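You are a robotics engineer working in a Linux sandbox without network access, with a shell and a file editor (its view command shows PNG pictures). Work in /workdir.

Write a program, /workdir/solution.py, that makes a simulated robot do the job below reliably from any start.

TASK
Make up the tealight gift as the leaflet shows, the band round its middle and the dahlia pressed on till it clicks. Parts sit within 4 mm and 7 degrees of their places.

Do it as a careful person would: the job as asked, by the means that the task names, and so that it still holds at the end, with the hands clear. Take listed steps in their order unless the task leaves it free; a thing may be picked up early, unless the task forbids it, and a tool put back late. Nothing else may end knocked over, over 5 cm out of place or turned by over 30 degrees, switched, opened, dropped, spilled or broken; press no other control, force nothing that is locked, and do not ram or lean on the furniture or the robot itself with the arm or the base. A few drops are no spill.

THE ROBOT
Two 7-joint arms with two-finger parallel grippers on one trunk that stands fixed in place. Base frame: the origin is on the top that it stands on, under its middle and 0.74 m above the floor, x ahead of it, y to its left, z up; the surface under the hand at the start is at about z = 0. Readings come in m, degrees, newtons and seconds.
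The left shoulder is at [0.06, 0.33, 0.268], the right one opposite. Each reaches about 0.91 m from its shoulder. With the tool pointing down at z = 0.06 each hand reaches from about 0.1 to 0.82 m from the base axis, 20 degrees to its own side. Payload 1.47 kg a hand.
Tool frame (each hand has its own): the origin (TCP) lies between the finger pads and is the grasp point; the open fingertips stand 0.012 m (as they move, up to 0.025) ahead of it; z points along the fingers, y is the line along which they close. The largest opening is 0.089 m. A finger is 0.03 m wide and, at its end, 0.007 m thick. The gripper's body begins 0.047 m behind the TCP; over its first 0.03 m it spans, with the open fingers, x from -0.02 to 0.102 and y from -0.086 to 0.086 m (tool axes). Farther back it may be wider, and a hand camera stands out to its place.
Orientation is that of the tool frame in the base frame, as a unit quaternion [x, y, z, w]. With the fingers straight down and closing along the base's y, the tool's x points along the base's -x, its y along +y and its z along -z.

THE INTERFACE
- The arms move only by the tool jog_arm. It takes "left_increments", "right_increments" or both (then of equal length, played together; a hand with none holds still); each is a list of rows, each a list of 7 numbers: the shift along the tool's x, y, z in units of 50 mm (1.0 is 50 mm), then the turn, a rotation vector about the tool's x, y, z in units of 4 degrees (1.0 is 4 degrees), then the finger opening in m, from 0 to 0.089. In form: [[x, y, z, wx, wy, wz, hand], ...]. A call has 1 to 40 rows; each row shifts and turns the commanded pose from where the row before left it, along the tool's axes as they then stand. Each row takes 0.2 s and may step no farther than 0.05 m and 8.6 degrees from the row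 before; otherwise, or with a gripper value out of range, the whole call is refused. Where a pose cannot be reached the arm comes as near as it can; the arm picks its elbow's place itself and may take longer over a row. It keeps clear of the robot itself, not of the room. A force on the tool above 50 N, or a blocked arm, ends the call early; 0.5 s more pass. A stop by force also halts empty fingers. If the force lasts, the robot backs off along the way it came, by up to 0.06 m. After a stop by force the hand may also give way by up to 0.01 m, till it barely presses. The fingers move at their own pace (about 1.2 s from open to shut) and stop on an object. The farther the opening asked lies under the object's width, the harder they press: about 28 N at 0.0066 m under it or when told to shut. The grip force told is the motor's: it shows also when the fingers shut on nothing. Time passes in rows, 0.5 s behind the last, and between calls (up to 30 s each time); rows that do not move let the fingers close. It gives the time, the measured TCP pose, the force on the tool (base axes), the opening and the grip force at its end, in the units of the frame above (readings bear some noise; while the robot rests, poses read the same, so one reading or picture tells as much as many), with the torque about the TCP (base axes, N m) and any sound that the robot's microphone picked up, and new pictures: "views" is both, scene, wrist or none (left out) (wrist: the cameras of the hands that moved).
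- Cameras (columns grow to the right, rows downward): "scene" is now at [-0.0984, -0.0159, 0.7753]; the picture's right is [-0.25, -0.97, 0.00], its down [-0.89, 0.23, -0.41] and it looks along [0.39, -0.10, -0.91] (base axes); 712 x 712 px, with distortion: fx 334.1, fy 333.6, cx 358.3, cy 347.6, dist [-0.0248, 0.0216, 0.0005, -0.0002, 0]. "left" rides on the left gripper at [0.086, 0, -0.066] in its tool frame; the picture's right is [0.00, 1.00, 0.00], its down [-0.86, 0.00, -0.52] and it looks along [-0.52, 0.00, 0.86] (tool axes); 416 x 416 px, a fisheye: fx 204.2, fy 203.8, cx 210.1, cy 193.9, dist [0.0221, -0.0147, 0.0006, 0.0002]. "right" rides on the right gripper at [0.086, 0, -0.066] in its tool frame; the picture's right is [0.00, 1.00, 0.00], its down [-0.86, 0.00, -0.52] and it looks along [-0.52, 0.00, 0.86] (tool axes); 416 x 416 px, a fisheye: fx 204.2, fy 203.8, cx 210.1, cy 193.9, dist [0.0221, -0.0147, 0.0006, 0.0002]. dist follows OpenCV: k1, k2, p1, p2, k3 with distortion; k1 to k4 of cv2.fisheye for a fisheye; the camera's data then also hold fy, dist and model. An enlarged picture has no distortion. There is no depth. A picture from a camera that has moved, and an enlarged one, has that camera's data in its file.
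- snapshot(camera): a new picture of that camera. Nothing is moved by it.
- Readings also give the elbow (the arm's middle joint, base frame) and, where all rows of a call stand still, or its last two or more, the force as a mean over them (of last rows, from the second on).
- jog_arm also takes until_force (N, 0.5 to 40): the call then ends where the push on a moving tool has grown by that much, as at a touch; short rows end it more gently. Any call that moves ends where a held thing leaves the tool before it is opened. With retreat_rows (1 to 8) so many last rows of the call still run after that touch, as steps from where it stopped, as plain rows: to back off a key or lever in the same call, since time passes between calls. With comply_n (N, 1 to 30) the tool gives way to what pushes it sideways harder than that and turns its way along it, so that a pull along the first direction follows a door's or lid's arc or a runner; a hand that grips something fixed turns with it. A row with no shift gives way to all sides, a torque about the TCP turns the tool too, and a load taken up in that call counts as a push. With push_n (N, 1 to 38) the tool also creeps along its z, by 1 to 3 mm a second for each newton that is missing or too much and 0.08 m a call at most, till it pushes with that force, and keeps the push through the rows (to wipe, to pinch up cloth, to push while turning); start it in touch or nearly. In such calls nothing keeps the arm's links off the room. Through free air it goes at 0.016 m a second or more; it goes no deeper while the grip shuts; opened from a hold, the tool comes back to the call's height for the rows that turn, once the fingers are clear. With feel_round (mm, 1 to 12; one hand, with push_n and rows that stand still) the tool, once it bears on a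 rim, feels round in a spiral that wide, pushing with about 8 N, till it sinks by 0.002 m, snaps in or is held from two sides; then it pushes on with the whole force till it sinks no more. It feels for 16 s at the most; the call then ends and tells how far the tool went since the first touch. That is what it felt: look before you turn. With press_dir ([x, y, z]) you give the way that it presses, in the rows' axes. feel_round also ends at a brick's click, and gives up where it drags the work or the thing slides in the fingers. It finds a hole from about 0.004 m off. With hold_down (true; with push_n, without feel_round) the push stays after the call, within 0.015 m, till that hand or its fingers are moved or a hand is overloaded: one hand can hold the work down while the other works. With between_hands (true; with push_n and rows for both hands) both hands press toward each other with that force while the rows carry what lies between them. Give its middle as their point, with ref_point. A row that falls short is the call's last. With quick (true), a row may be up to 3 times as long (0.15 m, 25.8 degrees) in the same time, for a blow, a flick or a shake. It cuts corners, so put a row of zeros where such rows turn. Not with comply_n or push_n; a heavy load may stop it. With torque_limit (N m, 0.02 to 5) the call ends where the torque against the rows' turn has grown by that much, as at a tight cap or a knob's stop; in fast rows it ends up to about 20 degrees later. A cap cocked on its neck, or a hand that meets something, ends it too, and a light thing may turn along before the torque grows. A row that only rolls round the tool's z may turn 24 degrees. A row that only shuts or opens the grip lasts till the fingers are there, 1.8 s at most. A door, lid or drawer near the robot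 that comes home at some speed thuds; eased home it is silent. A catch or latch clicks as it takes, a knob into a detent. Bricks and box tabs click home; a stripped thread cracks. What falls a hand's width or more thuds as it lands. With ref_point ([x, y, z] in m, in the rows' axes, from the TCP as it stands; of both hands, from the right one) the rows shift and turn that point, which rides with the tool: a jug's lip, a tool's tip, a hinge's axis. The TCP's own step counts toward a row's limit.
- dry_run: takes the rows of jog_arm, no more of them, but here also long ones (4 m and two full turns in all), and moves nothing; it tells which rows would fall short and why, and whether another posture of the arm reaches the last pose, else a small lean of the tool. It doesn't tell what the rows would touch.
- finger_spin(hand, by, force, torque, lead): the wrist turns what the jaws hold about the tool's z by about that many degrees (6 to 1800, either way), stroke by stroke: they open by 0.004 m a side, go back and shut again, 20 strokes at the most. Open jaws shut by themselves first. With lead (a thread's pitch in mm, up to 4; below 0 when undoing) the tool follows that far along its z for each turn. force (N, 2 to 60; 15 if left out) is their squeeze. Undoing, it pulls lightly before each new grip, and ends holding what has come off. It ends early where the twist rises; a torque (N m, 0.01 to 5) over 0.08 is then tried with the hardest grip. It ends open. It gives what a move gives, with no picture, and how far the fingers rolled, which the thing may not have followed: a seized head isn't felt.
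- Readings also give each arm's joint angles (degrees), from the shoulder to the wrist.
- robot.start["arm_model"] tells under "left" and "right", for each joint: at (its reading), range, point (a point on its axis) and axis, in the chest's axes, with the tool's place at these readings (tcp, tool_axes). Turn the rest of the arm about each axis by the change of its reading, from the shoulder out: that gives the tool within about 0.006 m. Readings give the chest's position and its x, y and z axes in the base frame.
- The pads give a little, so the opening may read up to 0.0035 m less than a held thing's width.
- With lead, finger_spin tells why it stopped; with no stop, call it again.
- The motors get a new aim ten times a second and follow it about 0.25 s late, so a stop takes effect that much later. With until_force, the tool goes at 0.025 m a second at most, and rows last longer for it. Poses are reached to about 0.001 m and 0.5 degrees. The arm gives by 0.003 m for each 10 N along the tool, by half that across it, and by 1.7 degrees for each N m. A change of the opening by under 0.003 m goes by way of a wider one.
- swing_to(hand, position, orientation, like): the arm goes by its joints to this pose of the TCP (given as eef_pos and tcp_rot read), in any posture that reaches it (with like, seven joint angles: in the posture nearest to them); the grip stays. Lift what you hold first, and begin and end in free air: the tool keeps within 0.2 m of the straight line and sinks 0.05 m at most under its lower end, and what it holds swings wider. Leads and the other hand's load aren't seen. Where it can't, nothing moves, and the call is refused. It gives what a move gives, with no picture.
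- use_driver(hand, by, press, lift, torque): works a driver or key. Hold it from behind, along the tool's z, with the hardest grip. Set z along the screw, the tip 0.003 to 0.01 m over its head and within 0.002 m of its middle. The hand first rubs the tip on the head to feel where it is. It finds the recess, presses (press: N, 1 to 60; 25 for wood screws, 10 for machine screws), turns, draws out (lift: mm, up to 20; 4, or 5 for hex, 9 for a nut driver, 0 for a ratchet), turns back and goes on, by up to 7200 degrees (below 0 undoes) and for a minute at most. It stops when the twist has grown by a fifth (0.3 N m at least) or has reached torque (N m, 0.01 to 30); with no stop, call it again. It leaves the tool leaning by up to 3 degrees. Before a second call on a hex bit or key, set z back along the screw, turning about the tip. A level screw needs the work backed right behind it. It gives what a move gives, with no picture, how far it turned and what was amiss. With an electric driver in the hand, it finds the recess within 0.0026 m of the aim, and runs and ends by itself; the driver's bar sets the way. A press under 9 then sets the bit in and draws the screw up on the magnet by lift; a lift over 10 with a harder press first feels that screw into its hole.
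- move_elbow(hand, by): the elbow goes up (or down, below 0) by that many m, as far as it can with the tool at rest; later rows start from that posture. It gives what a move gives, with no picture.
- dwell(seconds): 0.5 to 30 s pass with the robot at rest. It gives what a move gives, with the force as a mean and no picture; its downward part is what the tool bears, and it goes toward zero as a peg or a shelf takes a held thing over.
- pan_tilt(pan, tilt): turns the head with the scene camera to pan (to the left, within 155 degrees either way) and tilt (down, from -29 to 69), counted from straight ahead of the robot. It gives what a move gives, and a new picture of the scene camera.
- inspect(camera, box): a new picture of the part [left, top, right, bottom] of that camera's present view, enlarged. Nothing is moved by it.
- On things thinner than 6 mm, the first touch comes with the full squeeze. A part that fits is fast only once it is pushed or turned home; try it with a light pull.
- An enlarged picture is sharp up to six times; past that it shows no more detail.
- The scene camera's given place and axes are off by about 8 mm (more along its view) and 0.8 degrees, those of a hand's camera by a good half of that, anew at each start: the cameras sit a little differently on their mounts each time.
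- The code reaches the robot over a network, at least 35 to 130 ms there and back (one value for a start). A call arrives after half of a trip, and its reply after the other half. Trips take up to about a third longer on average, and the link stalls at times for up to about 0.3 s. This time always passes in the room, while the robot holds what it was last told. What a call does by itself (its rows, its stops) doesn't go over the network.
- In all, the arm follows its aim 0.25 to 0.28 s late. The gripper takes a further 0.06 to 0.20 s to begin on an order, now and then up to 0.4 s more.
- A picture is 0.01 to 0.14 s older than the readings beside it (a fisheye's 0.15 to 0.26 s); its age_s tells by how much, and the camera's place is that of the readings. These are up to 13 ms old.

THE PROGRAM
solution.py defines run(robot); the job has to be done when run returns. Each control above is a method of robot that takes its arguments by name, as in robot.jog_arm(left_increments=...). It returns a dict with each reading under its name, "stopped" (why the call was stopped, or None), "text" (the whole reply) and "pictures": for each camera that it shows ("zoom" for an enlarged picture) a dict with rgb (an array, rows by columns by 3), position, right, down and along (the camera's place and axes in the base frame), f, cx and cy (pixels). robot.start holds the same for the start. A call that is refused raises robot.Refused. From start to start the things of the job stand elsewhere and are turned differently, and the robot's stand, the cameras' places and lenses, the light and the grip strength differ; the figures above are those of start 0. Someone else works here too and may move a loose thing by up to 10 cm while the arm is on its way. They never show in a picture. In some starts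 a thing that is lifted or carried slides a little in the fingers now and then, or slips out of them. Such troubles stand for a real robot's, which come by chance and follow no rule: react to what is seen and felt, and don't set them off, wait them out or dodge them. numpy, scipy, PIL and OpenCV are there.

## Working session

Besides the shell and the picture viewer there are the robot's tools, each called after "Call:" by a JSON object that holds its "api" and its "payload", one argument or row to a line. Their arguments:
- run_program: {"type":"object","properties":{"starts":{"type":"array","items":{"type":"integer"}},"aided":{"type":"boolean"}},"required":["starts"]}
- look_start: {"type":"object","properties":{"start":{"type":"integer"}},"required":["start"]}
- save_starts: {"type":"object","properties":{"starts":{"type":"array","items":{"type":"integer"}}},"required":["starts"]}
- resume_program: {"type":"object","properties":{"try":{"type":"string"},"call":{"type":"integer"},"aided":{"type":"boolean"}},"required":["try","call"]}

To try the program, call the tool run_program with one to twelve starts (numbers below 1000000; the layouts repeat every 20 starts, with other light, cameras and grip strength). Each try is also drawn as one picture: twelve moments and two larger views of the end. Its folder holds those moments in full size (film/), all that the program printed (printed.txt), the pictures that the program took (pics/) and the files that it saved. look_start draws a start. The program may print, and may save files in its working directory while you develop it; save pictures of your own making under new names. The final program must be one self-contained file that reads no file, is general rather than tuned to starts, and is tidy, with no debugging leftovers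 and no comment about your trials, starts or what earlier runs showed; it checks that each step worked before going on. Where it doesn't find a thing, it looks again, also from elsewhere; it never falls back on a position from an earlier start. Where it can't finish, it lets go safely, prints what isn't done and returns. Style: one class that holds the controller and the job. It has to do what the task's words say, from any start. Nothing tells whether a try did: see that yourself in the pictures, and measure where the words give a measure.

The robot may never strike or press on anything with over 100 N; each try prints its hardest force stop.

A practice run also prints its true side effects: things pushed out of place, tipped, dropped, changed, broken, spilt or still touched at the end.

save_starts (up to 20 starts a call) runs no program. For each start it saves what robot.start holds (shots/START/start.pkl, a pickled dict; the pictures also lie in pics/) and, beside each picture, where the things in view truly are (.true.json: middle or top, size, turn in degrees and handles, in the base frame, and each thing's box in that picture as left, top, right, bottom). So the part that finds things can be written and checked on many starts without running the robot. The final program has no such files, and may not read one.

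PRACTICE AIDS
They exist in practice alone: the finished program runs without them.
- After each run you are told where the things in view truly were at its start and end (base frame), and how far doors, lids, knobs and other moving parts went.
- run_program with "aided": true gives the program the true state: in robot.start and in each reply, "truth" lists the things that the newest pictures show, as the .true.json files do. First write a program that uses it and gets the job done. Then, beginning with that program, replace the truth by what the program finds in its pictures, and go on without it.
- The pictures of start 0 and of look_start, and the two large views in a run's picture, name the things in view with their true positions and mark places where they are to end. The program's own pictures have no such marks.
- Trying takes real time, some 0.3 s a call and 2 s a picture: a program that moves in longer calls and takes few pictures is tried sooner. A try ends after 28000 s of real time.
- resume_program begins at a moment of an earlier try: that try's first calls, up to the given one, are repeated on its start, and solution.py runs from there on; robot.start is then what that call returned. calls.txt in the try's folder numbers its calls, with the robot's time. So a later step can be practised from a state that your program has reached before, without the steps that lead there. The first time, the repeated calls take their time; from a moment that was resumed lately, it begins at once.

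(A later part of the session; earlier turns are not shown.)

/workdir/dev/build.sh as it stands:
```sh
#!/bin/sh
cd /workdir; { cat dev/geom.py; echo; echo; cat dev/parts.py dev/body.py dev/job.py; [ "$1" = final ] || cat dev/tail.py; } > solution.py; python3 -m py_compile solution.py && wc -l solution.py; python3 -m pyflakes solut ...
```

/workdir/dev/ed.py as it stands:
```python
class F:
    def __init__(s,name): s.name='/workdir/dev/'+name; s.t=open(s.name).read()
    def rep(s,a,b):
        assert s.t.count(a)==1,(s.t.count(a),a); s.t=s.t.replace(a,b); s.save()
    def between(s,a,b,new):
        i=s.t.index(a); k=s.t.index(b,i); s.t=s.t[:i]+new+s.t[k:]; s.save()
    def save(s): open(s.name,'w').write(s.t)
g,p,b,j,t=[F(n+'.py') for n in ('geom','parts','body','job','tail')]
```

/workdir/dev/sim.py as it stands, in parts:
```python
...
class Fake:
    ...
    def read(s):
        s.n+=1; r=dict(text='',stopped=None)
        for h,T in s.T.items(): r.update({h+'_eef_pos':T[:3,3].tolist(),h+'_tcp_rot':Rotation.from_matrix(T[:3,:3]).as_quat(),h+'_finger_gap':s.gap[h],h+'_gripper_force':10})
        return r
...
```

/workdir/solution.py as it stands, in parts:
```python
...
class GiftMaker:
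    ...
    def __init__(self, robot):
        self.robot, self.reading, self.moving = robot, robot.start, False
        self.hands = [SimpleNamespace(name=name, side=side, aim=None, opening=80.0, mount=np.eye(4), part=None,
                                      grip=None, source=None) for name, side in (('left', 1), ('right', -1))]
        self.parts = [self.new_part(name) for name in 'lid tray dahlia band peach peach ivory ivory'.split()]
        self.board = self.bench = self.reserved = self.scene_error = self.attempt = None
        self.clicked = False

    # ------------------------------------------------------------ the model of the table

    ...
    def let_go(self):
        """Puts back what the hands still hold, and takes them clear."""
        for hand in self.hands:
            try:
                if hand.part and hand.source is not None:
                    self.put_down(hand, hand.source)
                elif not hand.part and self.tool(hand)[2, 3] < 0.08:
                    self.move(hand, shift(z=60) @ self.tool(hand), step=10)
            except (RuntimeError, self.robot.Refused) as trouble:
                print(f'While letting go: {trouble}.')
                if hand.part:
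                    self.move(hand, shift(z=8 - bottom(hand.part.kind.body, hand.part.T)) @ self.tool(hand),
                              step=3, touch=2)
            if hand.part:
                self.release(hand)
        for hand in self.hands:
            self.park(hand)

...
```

Call:
{"api": "run_program", "payload": {
  "starts": [177,174,175,176,178,179,180,181,182,183,185,186]
}}

```text
start 177: the program ran to its end; ended at 570 s after 442 calls; force stops 0; side effects: none; picture: runs/045_start177/film.png
truly, at the start (base frame, m): slim card tray middle [0.24, -0.198, 0.018], turned -113.0 degrees; peach tealight middle [0.385, 0.34, 0.017], turned 167.0 degrees; ivory tealight middle [0.207, -0.02, 0.017], turned -22.0 degrees; ivory tealight middle [0.318, 0.085, 0.017], turned 113.0 degrees; peach tealight middle [0.473, 0.135, 0.017], turned -52.0 degrees; slim flowered lid middle [0.452, -0.031, 0.016], turned 127.0 degrees; ribbon band middle [0.168, 0.089, 0.013], turned 165.0 degrees; paper dahlia middle [0.351, -0.217, 0.016], turned 16.0 degrees; black project board middle [0.361, 0.0, 0.004], turned -90.0 degrees; leaflet middle [0.634, 0.0, 0.133], turned -90.0 degrees
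truly, at the end (base frame, m): slim card tray middle [0.3, -0.057, 0.02], turned -90.0 degrees; peach tealight middle [0.299, 0.004, 0.02], turned 168.0 degrees; ivory tealight middle [0.3, -0.038, 0.02], turned -22.0 degrees; ivory tealight middle [0.3, -0.077, 0.02], turned 113.0 degrees; peach tealight middle [0.3, -0.117, 0.02], turned -53.0 degrees; slim flowered lid middle [0.3, -0.057, 0.023], turned 90.0 degrees; ribbon band middle [0.3, -0.056, 0.023], turned 90.0 degrees; paper dahlia middle [0.3, -0.056, 0.042], turned 30.0 degrees
Trouble with the tray: the tray slipped out of the fingers.
Trouble with the band: the band slipped out of the fingers.
The gift is made up.

start 174: the program ran to its end; ended at 448 s after 364 calls; force stops 0; side effects: none; picture: runs/045_start174/film.png
truly, at the start (base frame, m): slim card tray middle [0.307, -0.173, 0.018], turned -114.0 degrees; peach tealight middle [0.345, 0.051, 0.017], turned -85.0 degrees; ivory tealight middle [0.368, 0.263, 0.017], turned 33.0 degrees; ivory tealight middle [0.233, -0.027, 0.017], turned 172.0 degrees; peach tealight middle [0.318, 0.199, 0.017], turned -157.0 degrees; slim flowered lid middle [0.438, -0.123, 0.016], turned -94.0 degrees; ribbon band middle [0.438, -0.347, 0.023], turned 94.0 degrees; paper dahlia middle [0.311, -0.352, 0.016], turned 120.0 degrees; black project board middle [0.346, -0.078, 0.004], turned -90.0 degrees; leaflet middle [0.624, -0.114, 0.133], turned -88.0 degrees
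truly, at the end (base frame, m): slim card tray middle [0.329, -0.097, 0.02], turned -90.0 degrees; peach tealight middle [0.329, -0.158, 0.02], turned -80.0 degrees; ivory tealight middle [0.328, -0.077, 0.02], turned 33.0 degrees; ivory tealight middle [0.329, -0.117, 0.02], turned 171.0 degrees; peach tealight middle [0.328, -0.036, 0.02], turned -157.0 degrees; slim flowered lid middle [0.329, -0.098, 0.023], turned -90.0 degrees; ribbon band middle [0.329, -0.097, 0.023], turned 90.0 degrees; paper dahlia middle [0.329, -0.097, 0.042], turned 120.0 degrees
The gift is made up.

start 175: the program ran to its end; ended at 517 s after 398 calls; force stops 0; side effects: none; picture: runs/045_start175/film.png
truly, at the start (base frame, m): slim card tray middle [0.229, -0.258, 0.018], turned -51.0 degrees; peach tealight middle [0.34, 0.067, 0.017], turned 139.0 degrees; ivory tealight middle [0.367, 0.173, 0.017], turned -38.0 degrees; ivory tealight middle [0.288, 0.354, 0.017], turned -126.0 degrees; peach tealight middle [0.203, 0.138, 0.017], turned -180.0 degrees; slim flowered lid middle [0.379, -0.043, 0.016], turned 12.0 degrees; ribbon band middle [0.212, -0.058, 0.023], turned 29.0 degrees; paper dahlia middle [0.387, -0.315, 0.016], turned -38.0 degrees; black project board middle [0.361, 0.0, 0.004], turned -90.0 degrees; leaflet middle [0.634, 0.0, 0.133], turned -90.0 degrees
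truly, at the end (base frame, m): slim card tray middle [0.313, 0.024, 0.02], turned -90.0 degrees; peach tealight middle [0.313, 0.084, 0.02], turned 141.0 degrees; ivory tealight middle [0.313, 0.045, 0.02], turned -37.0 degrees; ivory tealight middle [0.313, 0.005, 0.02], turned -126.0 degrees; peach tealight middle [0.313, -0.036, 0.02], turned 180.0 degrees; slim flowered lid middle [0.313, 0.024, 0.023], turned 90.0 degrees; ribbon band middle [0.313, 0.023, 0.023], turned 90.0 degrees; paper dahlia middle [0.313, 0.023, 0.042], turned -30.0 degrees
The gift is made up.

start 176: the program ran to its end; ended at 602 s after 457 calls; force stops 0; side effects: none; picture: runs/045_start176/film.png
truly, at the start (base frame, m): slim card tray middle [0.371, -0.272, 0.018], turned -88.0 degrees; peach tealight middle [0.424, 0.1, 0.017], turned 3.0 degrees; ivory tealight middle [0.151, 0.19, 0.017], turned 101.0 degrees; ivory tealight middle [0.34, 0.112, 0.017], turned 3.0 degrees; peach tealight middle [0.218, 0.205, 0.017], turned 162.0 degrees; slim flowered lid middle [0.298, 0.0, 0.016], turned -130.0 degrees; ribbon band middle [0.264, -0.347, 0.023], turned 91.0 degrees; paper dahlia middle [0.145, -0.131, 0.016], turned 162.0 degrees; leaflet middle [0.576, -0.08, 0.133], turned -90.0 degrees; black project board middle [0.296, -0.063, 0.004], turned -89.0 degrees
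truly, at the end (base frame, m): slim card tray middle [0.371, -0.121, 0.02], turned -89.0 degrees; peach tealight middle [0.371, -0.181, 0.02], turned 3.0 degrees; ivory tealight middle [0.371, -0.14, 0.02], turned 102.0 degrees; ivory tealight middle [0.371, -0.1, 0.02], turned 100.0 degrees; peach tealight middle [0.37, -0.061, 0.02], turned 147.0 degrees; slim flowered lid middle [0.371, -0.12, 0.023], turned -89.0 degrees; ribbon band middle [0.371, -0.12, 0.023], turned 90.0 degrees; paper dahlia middle [0.371, -0.12, 0.042], turned 151.0 degrees
Trouble with the ivory tealights: the ivory slipped out of the fingers.
The gift is made up.

start 178: the program ran to its end; ended at 474 s after 377 calls; force stops 0; side effects: none; picture: runs/045_start178/film.png
truly, at the start (base frame, m): slim card tray middle [0.193, -0.28, 0.018], turned 101.0 degrees; peach tealight middle [0.193, 0.091, 0.017], turned -40.0 degrees; ivory tealight middle [0.237, 0.249, 0.017], turned -37.0 degrees; ivory tealight middle [0.433, 0.098, 0.017], turned -150.0 degrees; peach tealight middle [0.441, 0.193, 0.017], turned -12.0 degrees; slim flowered lid middle [0.219, -0.059, 0.016], turned -87.0 degrees; ribbon band middle [0.272, -0.297, 0.023], turned -153.0 degrees; paper dahlia middle [0.399, -0.058, 0.016], turned 104.0 degrees; black project board middle [0.347, -0.05, 0.004], turned -90.0 degrees; leaflet middle [0.634, -0.1, 0.133], turned -90.0 degrees
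truly, at the end (base frame, m): slim card tray middle [0.314, -0.003, 0.02], turned 90.0 degrees; peach tealight middle [0.314, 0.057, 0.02], turned -41.0 degrees; ivory tealight middle [0.314, -0.023, 0.02], turned -38.0 degrees; ivory tealight middle [0.314, 0.017, 0.02], turned -149.0 degrees; peach tealight middle [0.314, -0.062, 0.02], turned -14.0 degrees; slim flowered lid middle [0.314, -0.002, 0.023], turned -90.0 degrees; ribbon band middle [0.314, -0.001, 0.023], turned -90.0 degrees; paper dahlia middle [0.314, -0.001, 0.042], turned 90.0 degrees
Trouble with the peach tealights: the peach is not where it was.
The gift is made up.

start 179: the program ran to its end; ended at 446 s after 364 calls; force stops 0; side effects: none; picture: runs/045_start179/film.png
truly, at the start (base frame, m): slim card tray middle [0.225, -0.036, 0.018], turned 111.0 degrees; peach tealight middle [0.405, 0.141, 0.017], turned 80.0 degrees; ivory tealight middle [0.171, 0.287, 0.017], turned 153.0 degrees; ivory tealight middle [0.385, 0.076, 0.017], turned -146.0 degrees; peach tealight middle [0.317, -0.077, 0.017], turned -166.0 degrees; slim flowered lid middle [0.406, -0.078, 0.016], turned 100.0 degrees; ribbon band middle [0.315, -0.2, 0.023], turned -18.0 degrees; paper dahlia middle [0.191, -0.186, 0.016], turned 18.0 degrees; leaflet middle [0.584, -0.05, 0.133], turned -90.0 degrees; black project board middle [0.306, -0.049, 0.004], turned -90.0 degrees
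truly, at the end (base frame, m): slim card tray middle [0.301, 0.061, 0.02], turned 91.0 degrees; peach tealight middle [0.3, 0.121, 0.02], turned 80.0 degrees; ivory tealight middle [0.3, 0.041, 0.02], turned 169.0 degrees; ivory tealight middle [0.301, 0.081, 0.02], turned -145.0 degrees; peach tealight middle [0.301, 0.003, 0.02], turned -166.0 degrees; slim flowered lid middle [0.301, 0.061, 0.023], turned 91.0 degrees; ribbon band middle [0.301, 0.061, 0.023], turned -90.0 degrees; paper dahlia middle [0.301, 0.061, 0.042], turned 30.0 degrees
The gift is made up.

start 180: the program ran to its end; ended at 460 s after 343 calls; force stops 0; side effects: none; picture: runs/045_start180/film.png
truly, at the start (base frame, m): slim card tray middle [0.215, -0.205, 0.018], turned -20.0 degrees; peach tealight middle [0.214, 0.212, 0.017], turned 100.0 degrees; ivory tealight middle [0.374, 0.253, 0.017], turned 179.0 degrees; ivory tealight middle [0.212, 0.042, 0.017], turned -32.0 degrees; peach tealight middle [0.456, 0.17, 0.017], turned 54.0 degrees; slim flowered lid middle [0.477, -0.251, 0.016], turned 97.0 degrees; ribbon band middle [0.342, -0.306, 0.023], turned 168.0 degrees; paper dahlia middle [0.282, -0.378, 0.016], turned 177.0 degrees; black project board middle [0.361, -0.1, 0.004], turned -90.0 degrees; leaflet middle [0.634, -0.1, 0.133], turned -90.0 degrees
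truly, at the end (base frame, m): slim card tray middle [0.328, 0.002, 0.02], turned -90.0 degrees; peach tealight middle [0.327, -0.058, 0.02], turned 101.0 degrees; ivory tealight middle [0.328, -0.018, 0.02], turned 178.0 degrees; ivory tealight middle [0.327, 0.022, 0.02], turned -32.0 degrees; peach tealight middle [0.328, 0.062, 0.02], turned 55.0 degrees; slim flowered lid middle [0.328, 0.002, 0.023], turned 90.0 degrees; ribbon band middle [0.327, 0.002, 0.023], turned 90.0 degrees; paper dahlia middle [0.327, 0.002, 0.042], turned 180.0 degrees
The gift is made up.

start 181: the program ran to its end; ended at 509 s after 372 calls; force stops 0; side effects: none; picture: runs/045_start181/film.png
truly, at the start (base frame, m): slim card tray middle [0.21, -0.175, 0.018], turned 102.0 degrees; peach tealight middle [0.313, -0.233, 0.017], turned -46.0 degrees; ivory tealight middle [0.415, 0.143, 0.017], turned -4.0 degrees; ivory tealight middle [0.362, 0.226, 0.017], turned 55.0 degrees; peach tealight middle [0.419, 0.078, 0.017], turned -97.0 degrees; slim flowered lid middle [0.431, -0.046, 0.016], turned -44.0 degrees; ribbon band middle [0.311, -0.164, 0.023], turned 121.0 degrees; paper dahlia middle [0.392, -0.293, 0.016], turned -180.0 degrees; leaflet middle [0.633, -0.121, 0.133], turned -91.0 degrees; black project board middle [0.346, -0.133, 0.004], turned -91.0 degrees
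truly, at the end (base frame, m): slim card tray middle [0.3, 0.001, 0.02], turned 89.0 degrees; peach tealight middle [0.299, -0.06, 0.02], turned -48.0 degrees; ivory tealight middle [0.301, 0.02, 0.02], turned -6.0 degrees; ivory tealight middle [0.299, -0.02, 0.02], turned 71.0 degrees; peach tealight middle [0.301, 0.06, 0.02], turned -98.0 degrees; slim flowered lid middle [0.3, 0.0, 0.023], turned -91.0 degrees; ribbon band middle [0.301, 0.001, 0.023], turned 89.0 degrees; paper dahlia middle [0.301, 0.001, 0.042], turned 179.0 degrees
Trouble with the ivory tealights: the ivory slipped out of the fingers.
The gift is made up.

start 182: the program ran to its end; ended at 534 s after 397 calls; force stops 0; side effects: none; picture: runs/045_start182/film.png
truly, at the start (base frame, m): slim card tray middle [0.193, -0.016, 0.018], turned -59.0 degrees; peach tealight middle [0.454, 0.141, 0.017], turned 72.0 degrees; ivory tealight middle [0.458, 0.065, 0.017], turned 171.0 degrees; ivory tealight middle [0.399, -0.154, 0.017], turned 165.0 degrees; peach tealight middle [0.244, 0.169, 0.017], turned -100.0 degrees; slim flowered lid middle [0.42, -0.332, 0.016], turned -46.0 degrees; ribbon band middle [0.303, -0.225, 0.023], turned -147.0 degrees; paper dahlia middle [0.224, -0.272, 0.016], turned 132.0 degrees; black project board middle [0.355, -0.086, 0.004], turned -90.0 degrees; leaflet middle [0.634, -0.1, 0.133], turned -90.0 degrees
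truly, at the end (base frame, m): slim card tray middle [0.331, 0.001, 0.02], turned -92.0 degrees; peach tealight middle [0.328, -0.06, 0.02], turned 70.0 degrees; ivory tealight middle [0.33, 0.021, 0.02], turned 169.0 degrees; ivory tealight middle [0.33, -0.019, 0.02], turned 165.0 degrees; peach tealight middle [0.332, 0.061, 0.02], turned -102.0 degrees; slim flowered lid middle [0.331, 0.001, 0.023], turned -92.0 degrees; ribbon band middle [0.331, 0.001, 0.023], turned -90.0 degrees; paper dahlia middle [0.331, 0.001, 0.042], turned 120.0 degrees
The gift is made up.

start 183: the program ran to its end; ended at 457 s after 339 calls; force stops 0; side effects: none; picture: runs/045_start183/film.png
truly, at the start (base frame, m): slim card tray middle [0.19, -0.157, 0.018], turned 6.0 degrees; peach tealight middle [0.435, -0.138, 0.017], turned -99.0 degrees; ivory tealight middle [0.277, 0.253, 0.017], turned -29.0 degrees; ivory tealight middle [0.32, -0.196, 0.017], turned 94.0 degrees; peach tealight middle [0.202, 0.031, 0.017], turned -78.0 degrees; slim flowered lid middle [0.412, -0.01, 0.016], turned 95.0 degrees; ribbon band middle [0.325, -0.112, 0.023], turned -163.0 degrees; paper dahlia middle [0.27, -0.331, 0.016], turned -127.0 degrees; leaflet middle [0.585, -0.087, 0.133], turned -91.0 degrees; black project board middle [0.304, -0.064, 0.004], turned -89.0 degrees
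truly, at the end (base frame, m): slim card tray middle [0.3, 0.041, 0.02], turned 91.0 degrees; peach tealight middle [0.301, -0.019, 0.02], turned -100.0 degrees; ivory tealight middle [0.301, 0.06, 0.02], turned -29.0 degrees; ivory tealight middle [0.3, 0.022, 0.02], turned 95.0 degrees; peach tealight middle [0.3, 0.102, 0.02], turned -78.0 degrees; slim flowered lid middle [0.3, 0.041, 0.023], turned 91.0 degrees; ribbon band middle [0.301, 0.041, 0.023], turned -89.0 degrees; paper dahlia middle [0.301, 0.041, 0.042], turned -119.0 degrees
The gift is made up.

start 185: the program ran to its end; ended at 538 s after 428 calls; force stops 0; side effects: none; picture: runs/045_start185/film.png
truly, at the start (base frame, m): slim card tray middle [0.192, 0.189, 0.018], turned -93.0 degrees; peach tealight middle [0.197, 0.006, 0.017], turned 107.0 degrees; ivory tealight middle [0.309, 0.35, 0.017], turned 14.0 degrees; ivory tealight middle [0.322, -0.078, 0.017], turned 65.0 degrees; peach tealight middle [0.307, 0.192, 0.017], turned -8.0 degrees; slim flowered lid middle [0.429, 0.114, 0.016], turned 128.0 degrees; ribbon band middle [0.468, -0.057, 0.023], turned -85.0 degrees; paper dahlia middle [0.221, -0.204, 0.016], turned 21.0 degrees; leaflet middle [0.632, 0.059, 0.133], turned -90.0 degrees; black project board middle [0.346, 0.064, 0.004], turned -89.0 degrees
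truly, at the end (base frame, m): slim card tray middle [0.3, 0.057, 0.02], turned -89.0 degrees; peach tealight middle [0.302, -0.002, 0.02], turned 106.0 degrees; ivory tealight middle [0.301, 0.036, 0.02], turned 14.0 degrees; ivory tealight middle [0.3, 0.077, 0.02], turned 67.0 degrees; peach tealight middle [0.299, 0.116, 0.02], turned -8.0 degrees; slim flowered lid middle [0.3, 0.057, 0.023], turned 91.0 degrees; ribbon band middle [0.3, 0.058, 0.023], turned -89.0 degrees; paper dahlia middle [0.3, 0.058, 0.042], turned 31.0 degrees
Trouble with the peach tealights: the tray is not where it was.
The gift is made up.

start 186: the program ran to its end; ended at 476 s after 377 calls; force stops 0; side effects: none; picture: runs/045_start186/film.png
truly, at the start (base frame, m): slim card tray middle [0.461, -0.197, 0.018], turned -67.0 degrees; peach tealight middle [0.25, 0.095, 0.017], turned -134.0 degrees; ivory tealight middle [0.205, 0.208, 0.017], turned 20.0 degrees; ivory tealight middle [0.418, 0.241, 0.017], turned 125.0 degrees; peach tealight middle [0.271, 0.18, 0.017], turned -56.0 degrees; slim flowered lid middle [0.4, 0.028, 0.016], turned -79.0 degrees; ribbon band middle [0.244, 0.0, 0.023], turned 138.0 degrees; paper dahlia middle [0.325, -0.258, 0.016], turned 123.0 degrees; black project board middle [0.353, 0.011, 0.004], turned -89.0 degrees; leaflet middle [0.634, 0.0, 0.133], turned -90.0 degrees
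truly, at the end (base frame, m): slim card tray middle [0.314, -0.123, 0.02], turned -89.0 degrees; peach tealight middle [0.315, -0.183, 0.02], turned -133.0 degrees; ivory tealight middle [0.315, -0.144, 0.02], turned 20.0 degrees; ivory tealight middle [0.314, -0.104, 0.02], turned 121.0 degrees; peach tealight middle [0.314, -0.063, 0.02], turned -56.0 degrees; slim flowered lid middle [0.314, -0.123, 0.023], turned -89.0 degrees; ribbon band middle [0.314, -0.122, 0.023], turned 91.0 degrees; paper dahlia middle [0.314, -0.122, 0.042], turned 121.0 degrees
Trouble with the ivory tealights: the fingers missed the ivory.
The gift is made up.
```

Call:
{"api": "run_program", "payload": {
  "starts": [187,192,194,195,196,197,198,199,200,202,204,209]
}}

```text
start 187: the program ran to its end; ended at 481 s after 380 calls; force stops 0; side effects: none; picture: runs/046_start187/film.png
truly, at the start (base frame, m): slim card tray middle [0.462, -0.113, 0.018], turned 86.0 degrees; peach tealight middle [0.22, -0.044, 0.017], turned -120.0 degrees; ivory tealight middle [0.202, 0.215, 0.017], turned -11.0 degrees; ivory tealight middle [0.428, 0.241, 0.017], turned -103.0 degrees; peach tealight middle [0.284, 0.069, 0.017], turned 161.0 degrees; slim flowered lid middle [0.438, 0.075, 0.016], turned 70.0 degrees; ribbon band middle [0.375, -0.289, 0.023], turned 22.0 degrees; paper dahlia middle [0.35, -0.139, 0.016], turned -84.0 degrees; leaflet middle [0.634, -0.1, 0.133], turned -90.0 degrees; black project board middle [0.342, -0.067, 0.004], turned -93.0 degrees
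truly, at the end (base frame, m): slim card tray middle [0.313, -0.001, 0.02], turned 87.0 degrees; peach tealight middle [0.31, -0.059, 0.02], turned -125.0 degrees; ivory tealight middle [0.314, 0.019, 0.02], turned -14.0 degrees; ivory tealight middle [0.312, -0.019, 0.02], turned -105.0 degrees; peach tealight middle [0.315, 0.059, 0.02], turned 159.0 degrees; slim flowered lid middle [0.313, 0.0, 0.023], turned 87.0 degrees; ribbon band middle [0.313, -0.001, 0.023], turned 87.0 degrees; paper dahlia middle [0.313, -0.001, 0.042], turned -93.0 degrees
The gift is made up.

start 192: the program ran to its end; ended at 503 s after 416 calls; force stops 0; side effects: none; picture: runs/046_start192/film.png
truly, at the start (base frame, m): slim card tray middle [0.212, -0.148, 0.018], turned 16.0 degrees; peach tealight middle [0.208, 0.059, 0.017], turned 105.0 degrees; ivory tealight middle [0.446, 0.062, 0.017], turned -93.0 degrees; ivory tealight middle [0.308, -0.019, 0.017], turned -22.0 degrees; peach tealight middle [0.293, 0.044, 0.017], turned 85.0 degrees; slim flowered lid middle [0.452, -0.353, 0.016], turned 89.0 degrees; ribbon band middle [0.223, -0.046, 0.023], turned -26.0 degrees; paper dahlia middle [0.359, -0.197, 0.016], turned -83.0 degrees; black project board middle [0.35, -0.101, 0.004], turned -89.0 degrees; leaflet middle [0.634, -0.1, 0.133], turned -90.0 degrees
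truly, at the end (base frame, m): slim card tray middle [0.371, 0.121, 0.02], turned 89.0 degrees; peach tealight middle [0.369, 0.06, 0.02], turned 103.0 degrees; ivory tealight middle [0.37, 0.142, 0.02], turned -96.0 degrees; ivory tealight middle [0.37, 0.102, 0.02], turned -23.0 degrees; peach tealight middle [0.372, 0.182, 0.02], turned 81.0 degrees; slim flowered lid middle [0.371, 0.121, 0.023], turned 89.0 degrees; ribbon band middle [0.371, 0.122, 0.023], turned -89.0 degrees; paper dahlia middle [0.371, 0.122, 0.042], turned -89.0 degrees
Trouble with the peach tealights: the peach slipped out of the fingers.
The gift is made up.

start 194: the program ran to its end; ended at 475 s after 374 calls; force stops 0; side effects: none; picture: runs/046_start194/film.png
truly, at the start (base frame, m): slim card tray middle [0.307, -0.173, 0.018], turned -114.0 degrees; peach tealight middle [0.345, 0.051, 0.017], turned -85.0 degrees; ivory tealight middle [0.368, 0.263, 0.017], turned 33.0 degrees; ivory tealight middle [0.233, -0.027, 0.017], turned 172.0 degrees; peach tealight middle [0.318, 0.199, 0.017], turned -157.0 degrees; slim flowered lid middle [0.438, -0.123, 0.016], turned -94.0 degrees; ribbon band middle [0.438, -0.347, 0.023], turned 94.0 degrees; paper dahlia middle [0.311, -0.352, 0.016], turned 120.0 degrees; black project board middle [0.346, -0.078, 0.004], turned -90.0 degrees; leaflet middle [0.624, -0.114, 0.133], turned -88.0 degrees
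truly, at the end (base frame, m): slim card tray middle [0.327, -0.097, 0.02], turned -90.0 degrees; peach tealight middle [0.327, -0.037, 0.02], turned -84.0 degrees; ivory tealight middle [0.327, -0.118, 0.02], turned 34.0 degrees; ivory tealight middle [0.328, -0.077, 0.02], turned 169.0 degrees; peach tealight middle [0.327, -0.157, 0.02], turned -158.0 degrees; slim flowered lid middle [0.327, -0.097, 0.023], turned -90.0 degrees; ribbon band middle [0.328, -0.097, 0.023], turned 90.0 degrees; paper dahlia middle [0.328, -0.097, 0.042], turned 120.0 degrees
Trouble with the tray: the fingers met something beside the tray.
The gift is made up.

start 195: the program ran to its end; ended at 593 s after 451 calls; force stops 0; side effects: none; picture: runs/046_start195/film.png
truly, at the start (base frame, m): slim card tray middle [0.229, -0.258, 0.018], turned -51.0 degrees; peach tealight middle [0.34, 0.067, 0.017], turned 139.0 degrees; ivory tealight middle [0.367, 0.173, 0.017], turned -38.0 degrees; ivory tealight middle [0.288, 0.354, 0.017], turned -126.0 degrees; peach tealight middle [0.203, 0.138, 0.017], turned -180.0 degrees; slim flowered lid middle [0.379, -0.043, 0.016], turned 12.0 degrees; ribbon band middle [0.212, -0.058, 0.023], turned 29.0 degrees; paper dahlia middle [0.387, -0.315, 0.016], turned -38.0 degrees; leaflet middle [0.634, 0.0, 0.133], turned -90.0 degrees; black project board middle [0.361, 0.0, 0.004], turned -90.0 degrees
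truly, at the end (base frame, m): slim card tray middle [0.331, -0.079, 0.02], turned -91.0 degrees; peach tealight middle [0.332, -0.019, 0.02], turned 146.0 degrees; ivory tealight middle [0.331, -0.059, 0.02], turned -39.0 degrees; ivory tealight middle [0.33, -0.099, 0.02], turned -34.0 degrees; peach tealight middle [0.33, -0.138, 0.02], turned -174.0 degrees; slim flowered lid middle [0.331, -0.079, 0.023], turned 89.0 degrees; ribbon band middle [0.331, -0.079, 0.023], turned 91.0 degrees; paper dahlia middle [0.331, -0.079, 0.042], turned -30.0 degrees
Trouble with the ivory tealights: the ivory slipped out of the fingers.
The gift is made up.

start 196: the program ran to its end; ended at 478 s after 370 calls; force stops 0; side effects: none; picture: runs/046_start196/film.png
truly, at the start (base frame, m): slim card tray middle [0.371, -0.272, 0.018], turned -88.0 degrees; peach tealight middle [0.424, 0.1, 0.017], turned 3.0 degrees; ivory tealight middle [0.151, 0.19, 0.017], turned 101.0 degrees; ivory tealight middle [0.34, 0.112, 0.017], turned 3.0 degrees; peach tealight middle [0.218, 0.205, 0.017], turned 162.0 degrees; slim flowered lid middle [0.298, 0.0, 0.016], turned -130.0 degrees; ribbon band middle [0.263, -0.347, 0.023], turned 90.0 degrees; paper dahlia middle [0.145, -0.131, 0.016], turned 162.0 degrees; leaflet middle [0.576, -0.08, 0.133], turned -90.0 degrees; black project board middle [0.296, -0.063, 0.004], turned -90.0 degrees
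truly, at the end (base frame, m): slim card tray middle [0.369, -0.118, 0.02], turned -89.0 degrees; peach tealight middle [0.369, -0.178, 0.02], turned 4.0 degrees; ivory tealight middle [0.369, -0.098, 0.02], turned 101.0 degrees; ivory tealight middle [0.369, -0.138, 0.02], turned 3.0 degrees; peach tealight middle [0.368, -0.058, 0.02], turned 147.0 degrees; slim flowered lid middle [0.37, -0.118, 0.023], turned -89.0 degrees; ribbon band middle [0.369, -0.117, 0.023], turned 91.0 degrees; paper dahlia middle [0.369, -0.117, 0.042], turned 151.0 degrees
The gift is made up.

start 197: the program ran to its end; ended at 563 s after 439 calls; force stops 0; side effects: none; picture: runs/046_start197/film.png
truly, at the start (base frame, m): slim card tray middle [0.24, -0.198, 0.018], turned -113.0 degrees; peach tealight middle [0.385, 0.34, 0.017], turned 167.0 degrees; ivory tealight middle [0.207, -0.02, 0.017], turned -22.0 degrees; ivory tealight middle [0.318, 0.085, 0.017], turned 113.0 degrees; peach tealight middle [0.473, 0.135, 0.017], turned -52.0 degrees; slim flowered lid middle [0.452, -0.031, 0.016], turned 127.0 degrees; ribbon band middle [0.168, 0.089, 0.013], turned 165.0 degrees; paper dahlia middle [0.351, -0.217, 0.016], turned 16.0 degrees; leaflet middle [0.634, 0.0, 0.133], turned -90.0 degrees; black project board middle [0.361, 0.0, 0.004], turned -90.0 degrees
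truly, at the end (base frame, m): slim card tray middle [0.299, -0.059, 0.02], turned -90.0 degrees; peach tealight middle [0.299, -0.119, 0.02], turned 168.0 degrees; ivory tealight middle [0.299, -0.039, 0.02], turned -22.0 degrees; ivory tealight middle [0.299, -0.081, 0.02], turned 113.0 degrees; peach tealight middle [0.3, 0.002, 0.02], turned -54.0 degrees; slim flowered lid middle [0.299, -0.059, 0.023], turned 90.0 degrees; ribbon band middle [0.299, -0.059, 0.023], turned 89.0 degrees; paper dahlia middle [0.299, -0.059, 0.042], turned 29.0 degrees
The gift is made up.

start 198: the program ran to its end; ended at 485 s after 396 calls; force stops 0; side effects: none; picture: runs/046_start198/film.png
truly, at the start (base frame, m): slim card tray middle [0.193, -0.28, 0.018], turned 101.0 degrees; peach tealight middle [0.193, 0.091, 0.017], turned -40.0 degrees; ivory tealight middle [0.237, 0.249, 0.017], turned -37.0 degrees; ivory tealight middle [0.433, 0.098, 0.017], turned -150.0 degrees; peach tealight middle [0.441, 0.193, 0.017], turned -12.0 degrees; slim flowered lid middle [0.219, -0.059, 0.016], turned -87.0 degrees; ribbon band middle [0.272, -0.297, 0.023], turned -153.0 degrees; paper dahlia middle [0.399, -0.058, 0.016], turned 104.0 degrees; leaflet middle [0.634, -0.1, 0.133], turned -90.0 degrees; black project board middle [0.347, -0.05, 0.004], turned -90.0 degrees
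truly, at the end (base frame, m): slim card tray middle [0.318, 0.003, 0.02], turned 87.0 degrees; peach tealight middle [0.32, 0.063, 0.02], turned -43.0 degrees; ivory tealight middle [0.317, -0.017, 0.02], turned -38.0 degrees; ivory tealight middle [0.318, 0.024, 0.02], turned -152.0 degrees; peach tealight middle [0.316, -0.057, 0.02], turned -15.0 degrees; slim flowered lid middle [0.318, 0.003, 0.023], turned -93.0 degrees; ribbon band middle [0.318, 0.003, 0.023], turned -90.0 degrees; paper dahlia middle [0.318, 0.003, 0.042], turned 89.0 degrees
Trouble with the peach tealights: the fingers missed the peach.
The gift is made up.

start 199: the program ran to its end; ended at 467 s after 388 calls; force stops 0; side effects: none; picture: runs/046_start199/film.png
truly, at the start (base frame, m): slim card tray middle [0.225, -0.036, 0.018], turned 111.0 degrees; peach tealight middle [0.404, 0.141, 0.017], turned 80.0 degrees; ivory tealight middle [0.171, 0.288, 0.017], turned 153.0 degrees; ivory tealight middle [0.385, 0.076, 0.017], turned -146.0 degrees; peach tealight middle [0.317, -0.077, 0.017], turned -166.0 degrees; slim flowered lid middle [0.406, -0.078, 0.016], turned 100.0 degrees; ribbon band middle [0.315, -0.2, 0.023], turned -18.0 degrees; paper dahlia middle [0.191, -0.186, 0.016], turned 18.0 degrees; leaflet middle [0.584, -0.05, 0.133], turned -90.0 degrees; black project board middle [0.306, -0.049, 0.004], turned -90.0 degrees
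truly, at the end (base frame, m): slim card tray middle [0.301, 0.059, 0.02], turned 91.0 degrees; peach tealight middle [0.301, 0.119, 0.02], turned 80.0 degrees; ivory tealight middle [0.301, 0.08, 0.02], turned 139.0 degrees; ivory tealight middle [0.301, 0.039, 0.02], turned -145.0 degrees; peach tealight middle [0.302, -0.001, 0.02], turned -166.0 degrees; slim flowered lid middle [0.301, 0.059, 0.023], turned 91.0 degrees; ribbon band middle [0.302, 0.06, 0.023], turned -89.0 degrees; paper dahlia middle [0.302, 0.06, 0.042], turned 30.0 degrees
Trouble with the ivory tealights: the fingers missed the ivory.
The gift is made up.

start 200: the program ran to its end; ended at 453 s after 363 calls; force stops 0; side effects: none; picture: runs/046_start200/film.png
truly, at the start (base frame, m): slim card tray middle [0.215, -0.205, 0.018], turned -20.0 degrees; peach tealight middle [0.214, 0.212, 0.017], turned 100.0 degrees; ivory tealight middle [0.374, 0.253, 0.017], turned 179.0 degrees; ivory tealight middle [0.212, 0.042, 0.017], turned -32.0 degrees; peach tealight middle [0.456, 0.17, 0.017], turned 54.0 degrees; slim flowered lid middle [0.477, -0.251, 0.016], turned 97.0 degrees; ribbon band middle [0.342, -0.306, 0.023], turned 168.0 degrees; paper dahlia middle [0.282, -0.378, 0.016], turned 177.0 degrees; black project board middle [0.361, -0.1, 0.004], turned -90.0 degrees; leaflet middle [0.634, -0.1, 0.133], turned -90.0 degrees
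truly, at the end (base frame, m): slim card tray middle [0.329, 0.001, 0.02], turned -89.0 degrees; peach tealight middle [0.33, -0.059, 0.02], turned 101.0 degrees; ivory tealight middle [0.329, -0.019, 0.02], turned 179.0 degrees; ivory tealight middle [0.328, 0.021, 0.02], turned -32.0 degrees; peach tealight middle [0.329, 0.062, 0.02], turned 55.0 degrees; slim flowered lid middle [0.328, 0.001, 0.023], turned 91.0 degrees; ribbon band middle [0.329, 0.002, 0.023], turned 91.0 degrees; paper dahlia middle [0.329, 0.002, 0.042], turned -179.0 degrees
The gift is made up.

start 202: the program ran to its end; ended at 541 s after 394 calls; force stops 0; side effects: none; picture: runs/046_start202/film.png
truly, at the start (base frame, m): slim card tray middle [0.193, -0.016, 0.018], turned -59.0 degrees; peach tealight middle [0.454, 0.141, 0.017], turned 72.0 degrees; ivory tealight middle [0.458, 0.065, 0.017], turned 171.0 degrees; ivory tealight middle [0.399, -0.154, 0.017], turned 165.0 degrees; peach tealight middle [0.244, 0.169, 0.017], turned -100.0 degrees; slim flowered lid middle [0.42, -0.332, 0.016], turned -46.0 degrees; ribbon band middle [0.303, -0.225, 0.023], turned -147.0 degrees; paper dahlia middle [0.224, -0.272, 0.016], turned 132.0 degrees; black project board middle [0.355, -0.086, 0.004], turned -90.0 degrees; leaflet middle [0.634, -0.1, 0.133], turned -90.0 degrees
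truly, at the end (base frame, m): slim card tray middle [0.327, 0.005, 0.02], turned -88.0 degrees; peach tealight middle [0.329, -0.055, 0.02], turned 73.0 degrees; ivory tealight middle [0.326, 0.026, 0.02], turned 170.0 degrees; ivory tealight middle [0.328, -0.015, 0.02], turned 169.0 degrees; peach tealight middle [0.326, 0.064, 0.02], turned -99.0 degrees; slim flowered lid middle [0.327, 0.005, 0.023], turned -88.0 degrees; ribbon band middle [0.327, 0.005, 0.023], turned -90.0 degrees; paper dahlia middle [0.327, 0.005, 0.042], turned 120.0 degrees
The gift is made up.

start 204: the program ran to its end; ended at 588 s after 446 calls; force stops 0; side effects: none; picture: runs/046_start204/film.png
truly, at the start (base frame, m): slim card tray middle [0.301, -0.118, 0.018], turned -61.0 degrees; peach tealight middle [0.259, 0.256, 0.017], turned 45.0 degrees; ivory tealight middle [0.196, -0.008, 0.015], turned 38.0 degrees; ivory tealight middle [0.214, 0.122, 0.017], turned 17.0 degrees; peach tealight middle [0.385, 0.19, 0.017], turned 145.0 degrees; slim flowered lid middle [0.351, 0.049, 0.016], turned 36.0 degrees; ribbon band middle [0.492, -0.221, 0.023], turned 45.0 degrees; paper dahlia middle [0.19, -0.201, 0.011], turned 122.0 degrees; black project board middle [0.361, -0.1, 0.004], turned -90.0 degrees; leaflet middle [0.634, -0.1, 0.133], turned -90.0 degrees
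truly, at the end (base frame, m): slim card tray middle [0.372, -0.119, 0.02], turned -91.0 degrees; peach tealight middle [0.371, -0.179, 0.02], turned 44.0 degrees; ivory tealight middle [0.373, -0.099, 0.02], turned 33.0 degrees; ivory tealight middle [0.371, -0.138, 0.02], turned 16.0 degrees; peach tealight middle [0.372, -0.058, 0.02], turned 159.0 degrees; slim flowered lid middle [0.372, -0.119, 0.023], turned 89.0 degrees; ribbon band middle [0.372, -0.118, 0.023], turned 90.0 degrees; paper dahlia middle [0.372, -0.118, 0.042], turned 150.0 degrees
Trouble with the tray: the tray slipped out of the fingers.
Trouble with the peach tealights: the peach slipped out of the fingers.
The gift is made up.

start 209: the program ran to its end; ended at 455 s after 380 calls; force stops 0; side effects: none; picture: runs/046_start209/film.png
truly, at the start (base frame, m): slim card tray middle [0.426, 0.052, 0.018], turned 13.0 degrees; peach tealight middle [0.367, 0.171, 0.017], turned -58.0 degrees; ivory tealight middle [0.439, 0.133, 0.017], turned 56.0 degrees; ivory tealight middle [0.44, 0.241, 0.017], turned 25.0 degrees; peach tealight middle [0.419, -0.047, 0.017], turned -28.0 degrees; slim flowered lid middle [0.191, -0.139, 0.016], turned -117.0 degrees; ribbon band middle [0.461, -0.131, 0.023], turned 178.0 degrees; paper dahlia middle [0.303, -0.188, 0.016], turned 102.0 degrees; black project board middle [0.359, -0.031, 0.004], turned -90.0 degrees; leaflet middle [0.634, 0.0, 0.133], turned -90.0 degrees
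truly, at the end (base frame, m): slim card tray middle [0.329, 0.002, 0.02], turned 90.0 degrees; peach tealight middle [0.329, 0.062, 0.02], turned -58.0 degrees; ivory tealight middle [0.328, -0.017, 0.02], turned 56.0 degrees; ivory tealight middle [0.328, 0.023, 0.02], turned 25.0 degrees; peach tealight middle [0.328, -0.058, 0.02], turned -29.0 degrees; slim flowered lid middle [0.328, 0.002, 0.023], turned -90.0 degrees; ribbon band middle [0.329, 0.002, 0.023], turned 90.0 degrees; paper dahlia middle [0.329, 0.002, 0.042], turned 90.0 degrees
The gift is made up.
```

```bash
cd /workdir; cat dev/body.py; dev/build.sh final; grep -n -i -E "start [0-9]|trial|tried|earlier|debug|todo|open\(|pickle|truth|layout" solution.py; awk 'length>120' solution.py | wc -l; grep -c "^class " solution.py; grep -n "print(" solution.py
```

```text
# ---------------------------------------------------------------- the robot's build

DOWN = pose(pitch=180)
HALF_TURN = pose(yaw=180)
MOUNT = pose((0.0865, 0, -0.0663), pitch=-31.15) @ pose(yaw=90)
UPPER_ARM, FOREARM, WRIST_OFFSET, HAND_LENGTH = 0.2977, 0.3512, 0.076, 0.247
# The head's pole, the arms' bases and the upper arms as they stand when parked, each with a margin.
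TRUNK = shape([drum(radius, top, low) + (x, y, 0) for x, y, radius, low, top in (
    (0, 0, 58, 0, 30), (0, 0, 42, 0, 700), (60, 330, 72, 0, 700), (60, -330, 72, 0, 700),
    (76, 256, 68, 210, 700), (76, -256, 68, 210, 700))], spacing=25)
# The leaflet that leans behind the board, and the wall on the right, in the board's frame.
BACKDROP = shape([np.vstack([corners((172, 420), (-255, 255), (-8,)), corners((362, 420), (-255, 255), (257,))]),
                  corners((-400, 400), (-700, -630), (-8, 900))], spacing=25)


def fingertip(opening):
    """How far the fingertips stand ahead of the TCP."""
    return np.interp(opening, [25, 40, 55, 70, 88.6], [25, 24.1, 22, 18.8, 12.4])


def finger_solids(narrow, wide):
    tip = fingertip(narrow)
    return [np.vstack([corners((-15.5, 15.5), (s * narrow / 2, s * (wide / 2 + 7.5)), (tip,)),
                       corners((-17, 17), (s * narrow / 2, s * (wide / 2 + 25)), (tip - 60,))]) for s in (1, -1)]


@cache
def hand_shape(narrow, wide):
    """The room that a hand takes with its fingers anywhere between two openings."""
    linkage, camera = corners((-25, 25), (-86, 86), (-47, -95)), corners((0, 105), (-22, 22), (-47, -100))
    return shape(finger_solids(narrow, wide) + [linkage, camera, drum(52, -80, -300, 8)], spacing=7)


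def grasp_pose(width, height, offset, lean):
    """The tool in a part's frame, with the fingertips' lowest corner at the given height."""
    tip = fingertip(width)
    T = DOWN @ pose(pitch=lean) @ shift(x=np.clip(0.35 * lean, -7, 7), z=-tip)
    return shift(offset, 0, height - apply(T, corners((-15, 15), (0,), (tip,)) * MM)[:, 2].min() / MM) @ T


def shoulder(hand):
    T = np.eye(4)
    T[:3, 3] = 0.06, 0.33 * hand.side, 0.268
    return T


def azimuth(hand, T):
    return np.degrees(np.arctan2(T[1, 3] - 0.33 * hand.side, T[0, 3] - 0.06))


def wrist_angle(hand, T):
    """The last joint's angle when the elbow is up."""
    return wrap(180 + hand.side * (heading(T @ DOWN) - azimuth(hand, T)))


def strain(hand, T):
    """How awkward a tool pose is for an arm: 0 when easy, infinite when out of reach or behind the head's pole.

    A wrist that is nearly straight counts as awkward, because the arm then swings its elbow far out.
    """
    base = shoulder(hand)[:3, 3]
    arm = T[:3, 3] - HAND_LENGTH * T[:3, 2] - base
    along = arm @ T[:3, 2]
    span = np.hypot(along, np.sqrt(arm @ arm - along ** 2) - WRIST_OFFSET)
    pole = np.linalg.norm(base[:2] + arm[:2] * np.clip(-(base[:2] @ arm[:2]) / (arm[:2] @ arm[:2]), 0, 1))
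    margin = min(span - 0.141, UPPER_ARM + FOREARM - span, 2 * (pole - 0.07)) / MM
    bend, wrist = posture(hand, T)[5:]
    if margin < 12 or abs(wrist) > 166 or bend < -10:
        return np.inf
    return max(0, 70 - margin) + max(0, abs(wrist) - 120) + 6 * max(0, 8 - bend)


def posture(hand, T):
    """Approximate joint angles for a tool pose, with the elbow up."""
    arm = T[:3, 3] - HAND_LENGTH * T[:3, 2] - shoulder(hand)[:3, 3]
    out = np.hypot(*arm[:2])
    a, b, c = UPPER_ARM, FOREARM, np.clip(np.hypot(out - WRIST_OFFSET, arm[2]), 0.141, 0.648)
    lift = np.degrees(np.arctan2(out - WRIST_OFFSET, arm[2]) - np.arccos((a * a + c * c - b * b) / (2 * a * c))) - 10.2
    elbow = 202.9 - np.degrees(np.arccos((a * a + b * b - c * c) / (2 * a * b)))
    bend = 180 - lift - elbow - np.degrees(np.arcsin(T[:2, 2] @ arm[:2] / out))
    return [float(angle) for angle in (-hand.side * np.degrees(np.arctan2(arm[1], arm[0])), lift, 0, elbow, 0, bend,
                                       wrist_angle(hand, T))]


def twist(hand, a, b):
    """The turn about the vertical from one tool pose to another, the way round that the wrist allows."""
    rough = hand.side * (wrist_angle(hand, b) - wrist_angle(hand, a)) + azimuth(hand, b) - azimuth(hand, a)
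    return rough + wrap(heading(b @ inv(a)) - rough)


def path_length(hand, a, b, step, turn):
    """How many steps of at most the given shift and turn lead from one tool pose to another."""
    spin = twist(hand, a, b)
    angle = abs(spin) + np.linalg.norm(difference(pose(yaw=spin) @ a, b)[3:])
    return int(max(np.linalg.norm(b[:3, 3] - a[:3, 3]) / MM / step, angle / turn)) + 1


def straight_path(hand, a, b, n):
    spin = twist(hand, a, b)
    main = np.array([*(b[:3, 3] - a[:3, 3]), 0, 0, np.radians(spin)])
    rest = np.append([0, 0, 0], np.radians(difference(pose(yaw=spin) @ a, b)[3:]))
    return [shifted(a, np.eye(3), main * k / n) @ motion(rest * k / n) for k in range(n + 1)]


def swing_path(hand, a, b, n=12):
    """About the way that the tool takes when the arm moves by its joints."""
    sweep = azimuth(hand, b) - azimuth(hand, a)
    turns = [shoulder(hand) @ pose(yaw=sweep * k / n) @ inv(shoulder(hand)) for k in range(n + 1)]
    return [turn @ T for turn, T in zip(turns, straight_path(hand, a, inv(turns[-1]) @ b, n))]


def at_least(z, T):
    return shift(z=max(0, z - T[2, 3] / MM)) @ T
1551 solution.py
201:    Gives the offsets tried (mm), and for each point and offset the step's exact place and its score.
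0
1
1512:                print(f'While letting go: {trouble}.')
1537:                print(f'Trouble with {what}: {trouble}.')
1546:            print(f"The hands couldn't be taken clear: {trouble}.")
1547:        print(f'Not done: {what}, and whatever follows it on the leaflet.' if what else 'The gift is made up.')
```

```bash
cd /workdir; cat > /tmp/e.py <<'EOF'
exec(open('/workdir/dev/ed.py').read())
assert j.t.count("except (RuntimeError, self.robot.Refused) as trouble:")==3
j.t=j.t.replace("except (RuntimeError, self.robot.Refused) as trouble:","except self.mishaps as trouble:"); j.save()
j.rep("""        self.clicked = False

""","""        self.clicked, self.mishaps = False, (RuntimeError, ValueError, robot.Refused)

""")
EOF
python3 /tmp/e.py; dev/build.sh final; timeout 300 python3 dev/sim.py 0 5; tail -48 solution.py; cp solution.py dev/final_candidate.py; md5sum solution.py
```

```text
1551 solution.py
0 3s calls 152 asides 0 maxcost 89 strain 35.0 board y -100 
1 4s calls 143 asides 0 maxcost 80 strain 37.0 board y -133 
2 4s calls 162 asides 1 maxcost 79 strain 35.0 board y -86 
3 3s calls 150 asides 0 maxcost 87 strain 38.0 board y -64 
4 4s calls 181 asides 2 maxcost 83 strain 31.0 board y -100 
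5 3s calls 153 asides 0 maxcost 83 strain 39.0 board y 64 
        """Puts back what the hands still hold, and takes them clear."""
        for hand in self.hands:
            try:
                if hand.part and hand.source is not None:
                    self.put_down(hand, hand.source)
                elif not hand.part and self.tool(hand)[2, 3] < 0.08:
                    self.move(hand, shift(z=60) @ self.tool(hand), step=10)
            except self.mishaps as trouble:
                print(f'While letting go: {trouble}.')
                if hand.part:
                    self.move(hand, shift(z=8 - bottom(hand.part.kind.body, hand.part.T)) @ self.tool(hand),
                              step=3, touch=2)
            if hand.part:
                self.release(hand)
        for hand in self.hands:
            self.park(hand)

    def make_gift(self):
        what, troubles, lost = 'finding the board', 0, False
        for _ in range(120):
            try:
                if lost:
                    self.let_go()
                    if self.others():
                        self.survey()
                    lost = False
                step = self.next_step()
                if not step:
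                    what = None
                    break
                (what, action), self.attempt = step, None
                action()
            except self.mishaps as trouble:
                print(f'Trouble with {what}: {trouble}.')
                if self.attempt:
                    self.attempt.part.failed.append((self.attempt.hand, self.attempt.start @ self.attempt.grasp))
                troubles, lost = troubles + 1, True
                if troubles > 14:
                    break
        try:
            self.let_go()
        except self.mishaps as trouble:
            print(f"The hands couldn't be taken clear: {trouble}.")
        print(f'Not done: {what}, and whatever follows it on the leaflet.' if what else 'The gift is made up.')


def run(robot):
    GiftMaker(robot).make_gift()
f3a7c9c556a2476a38c2ae94fa5f55f8  solution.py
```

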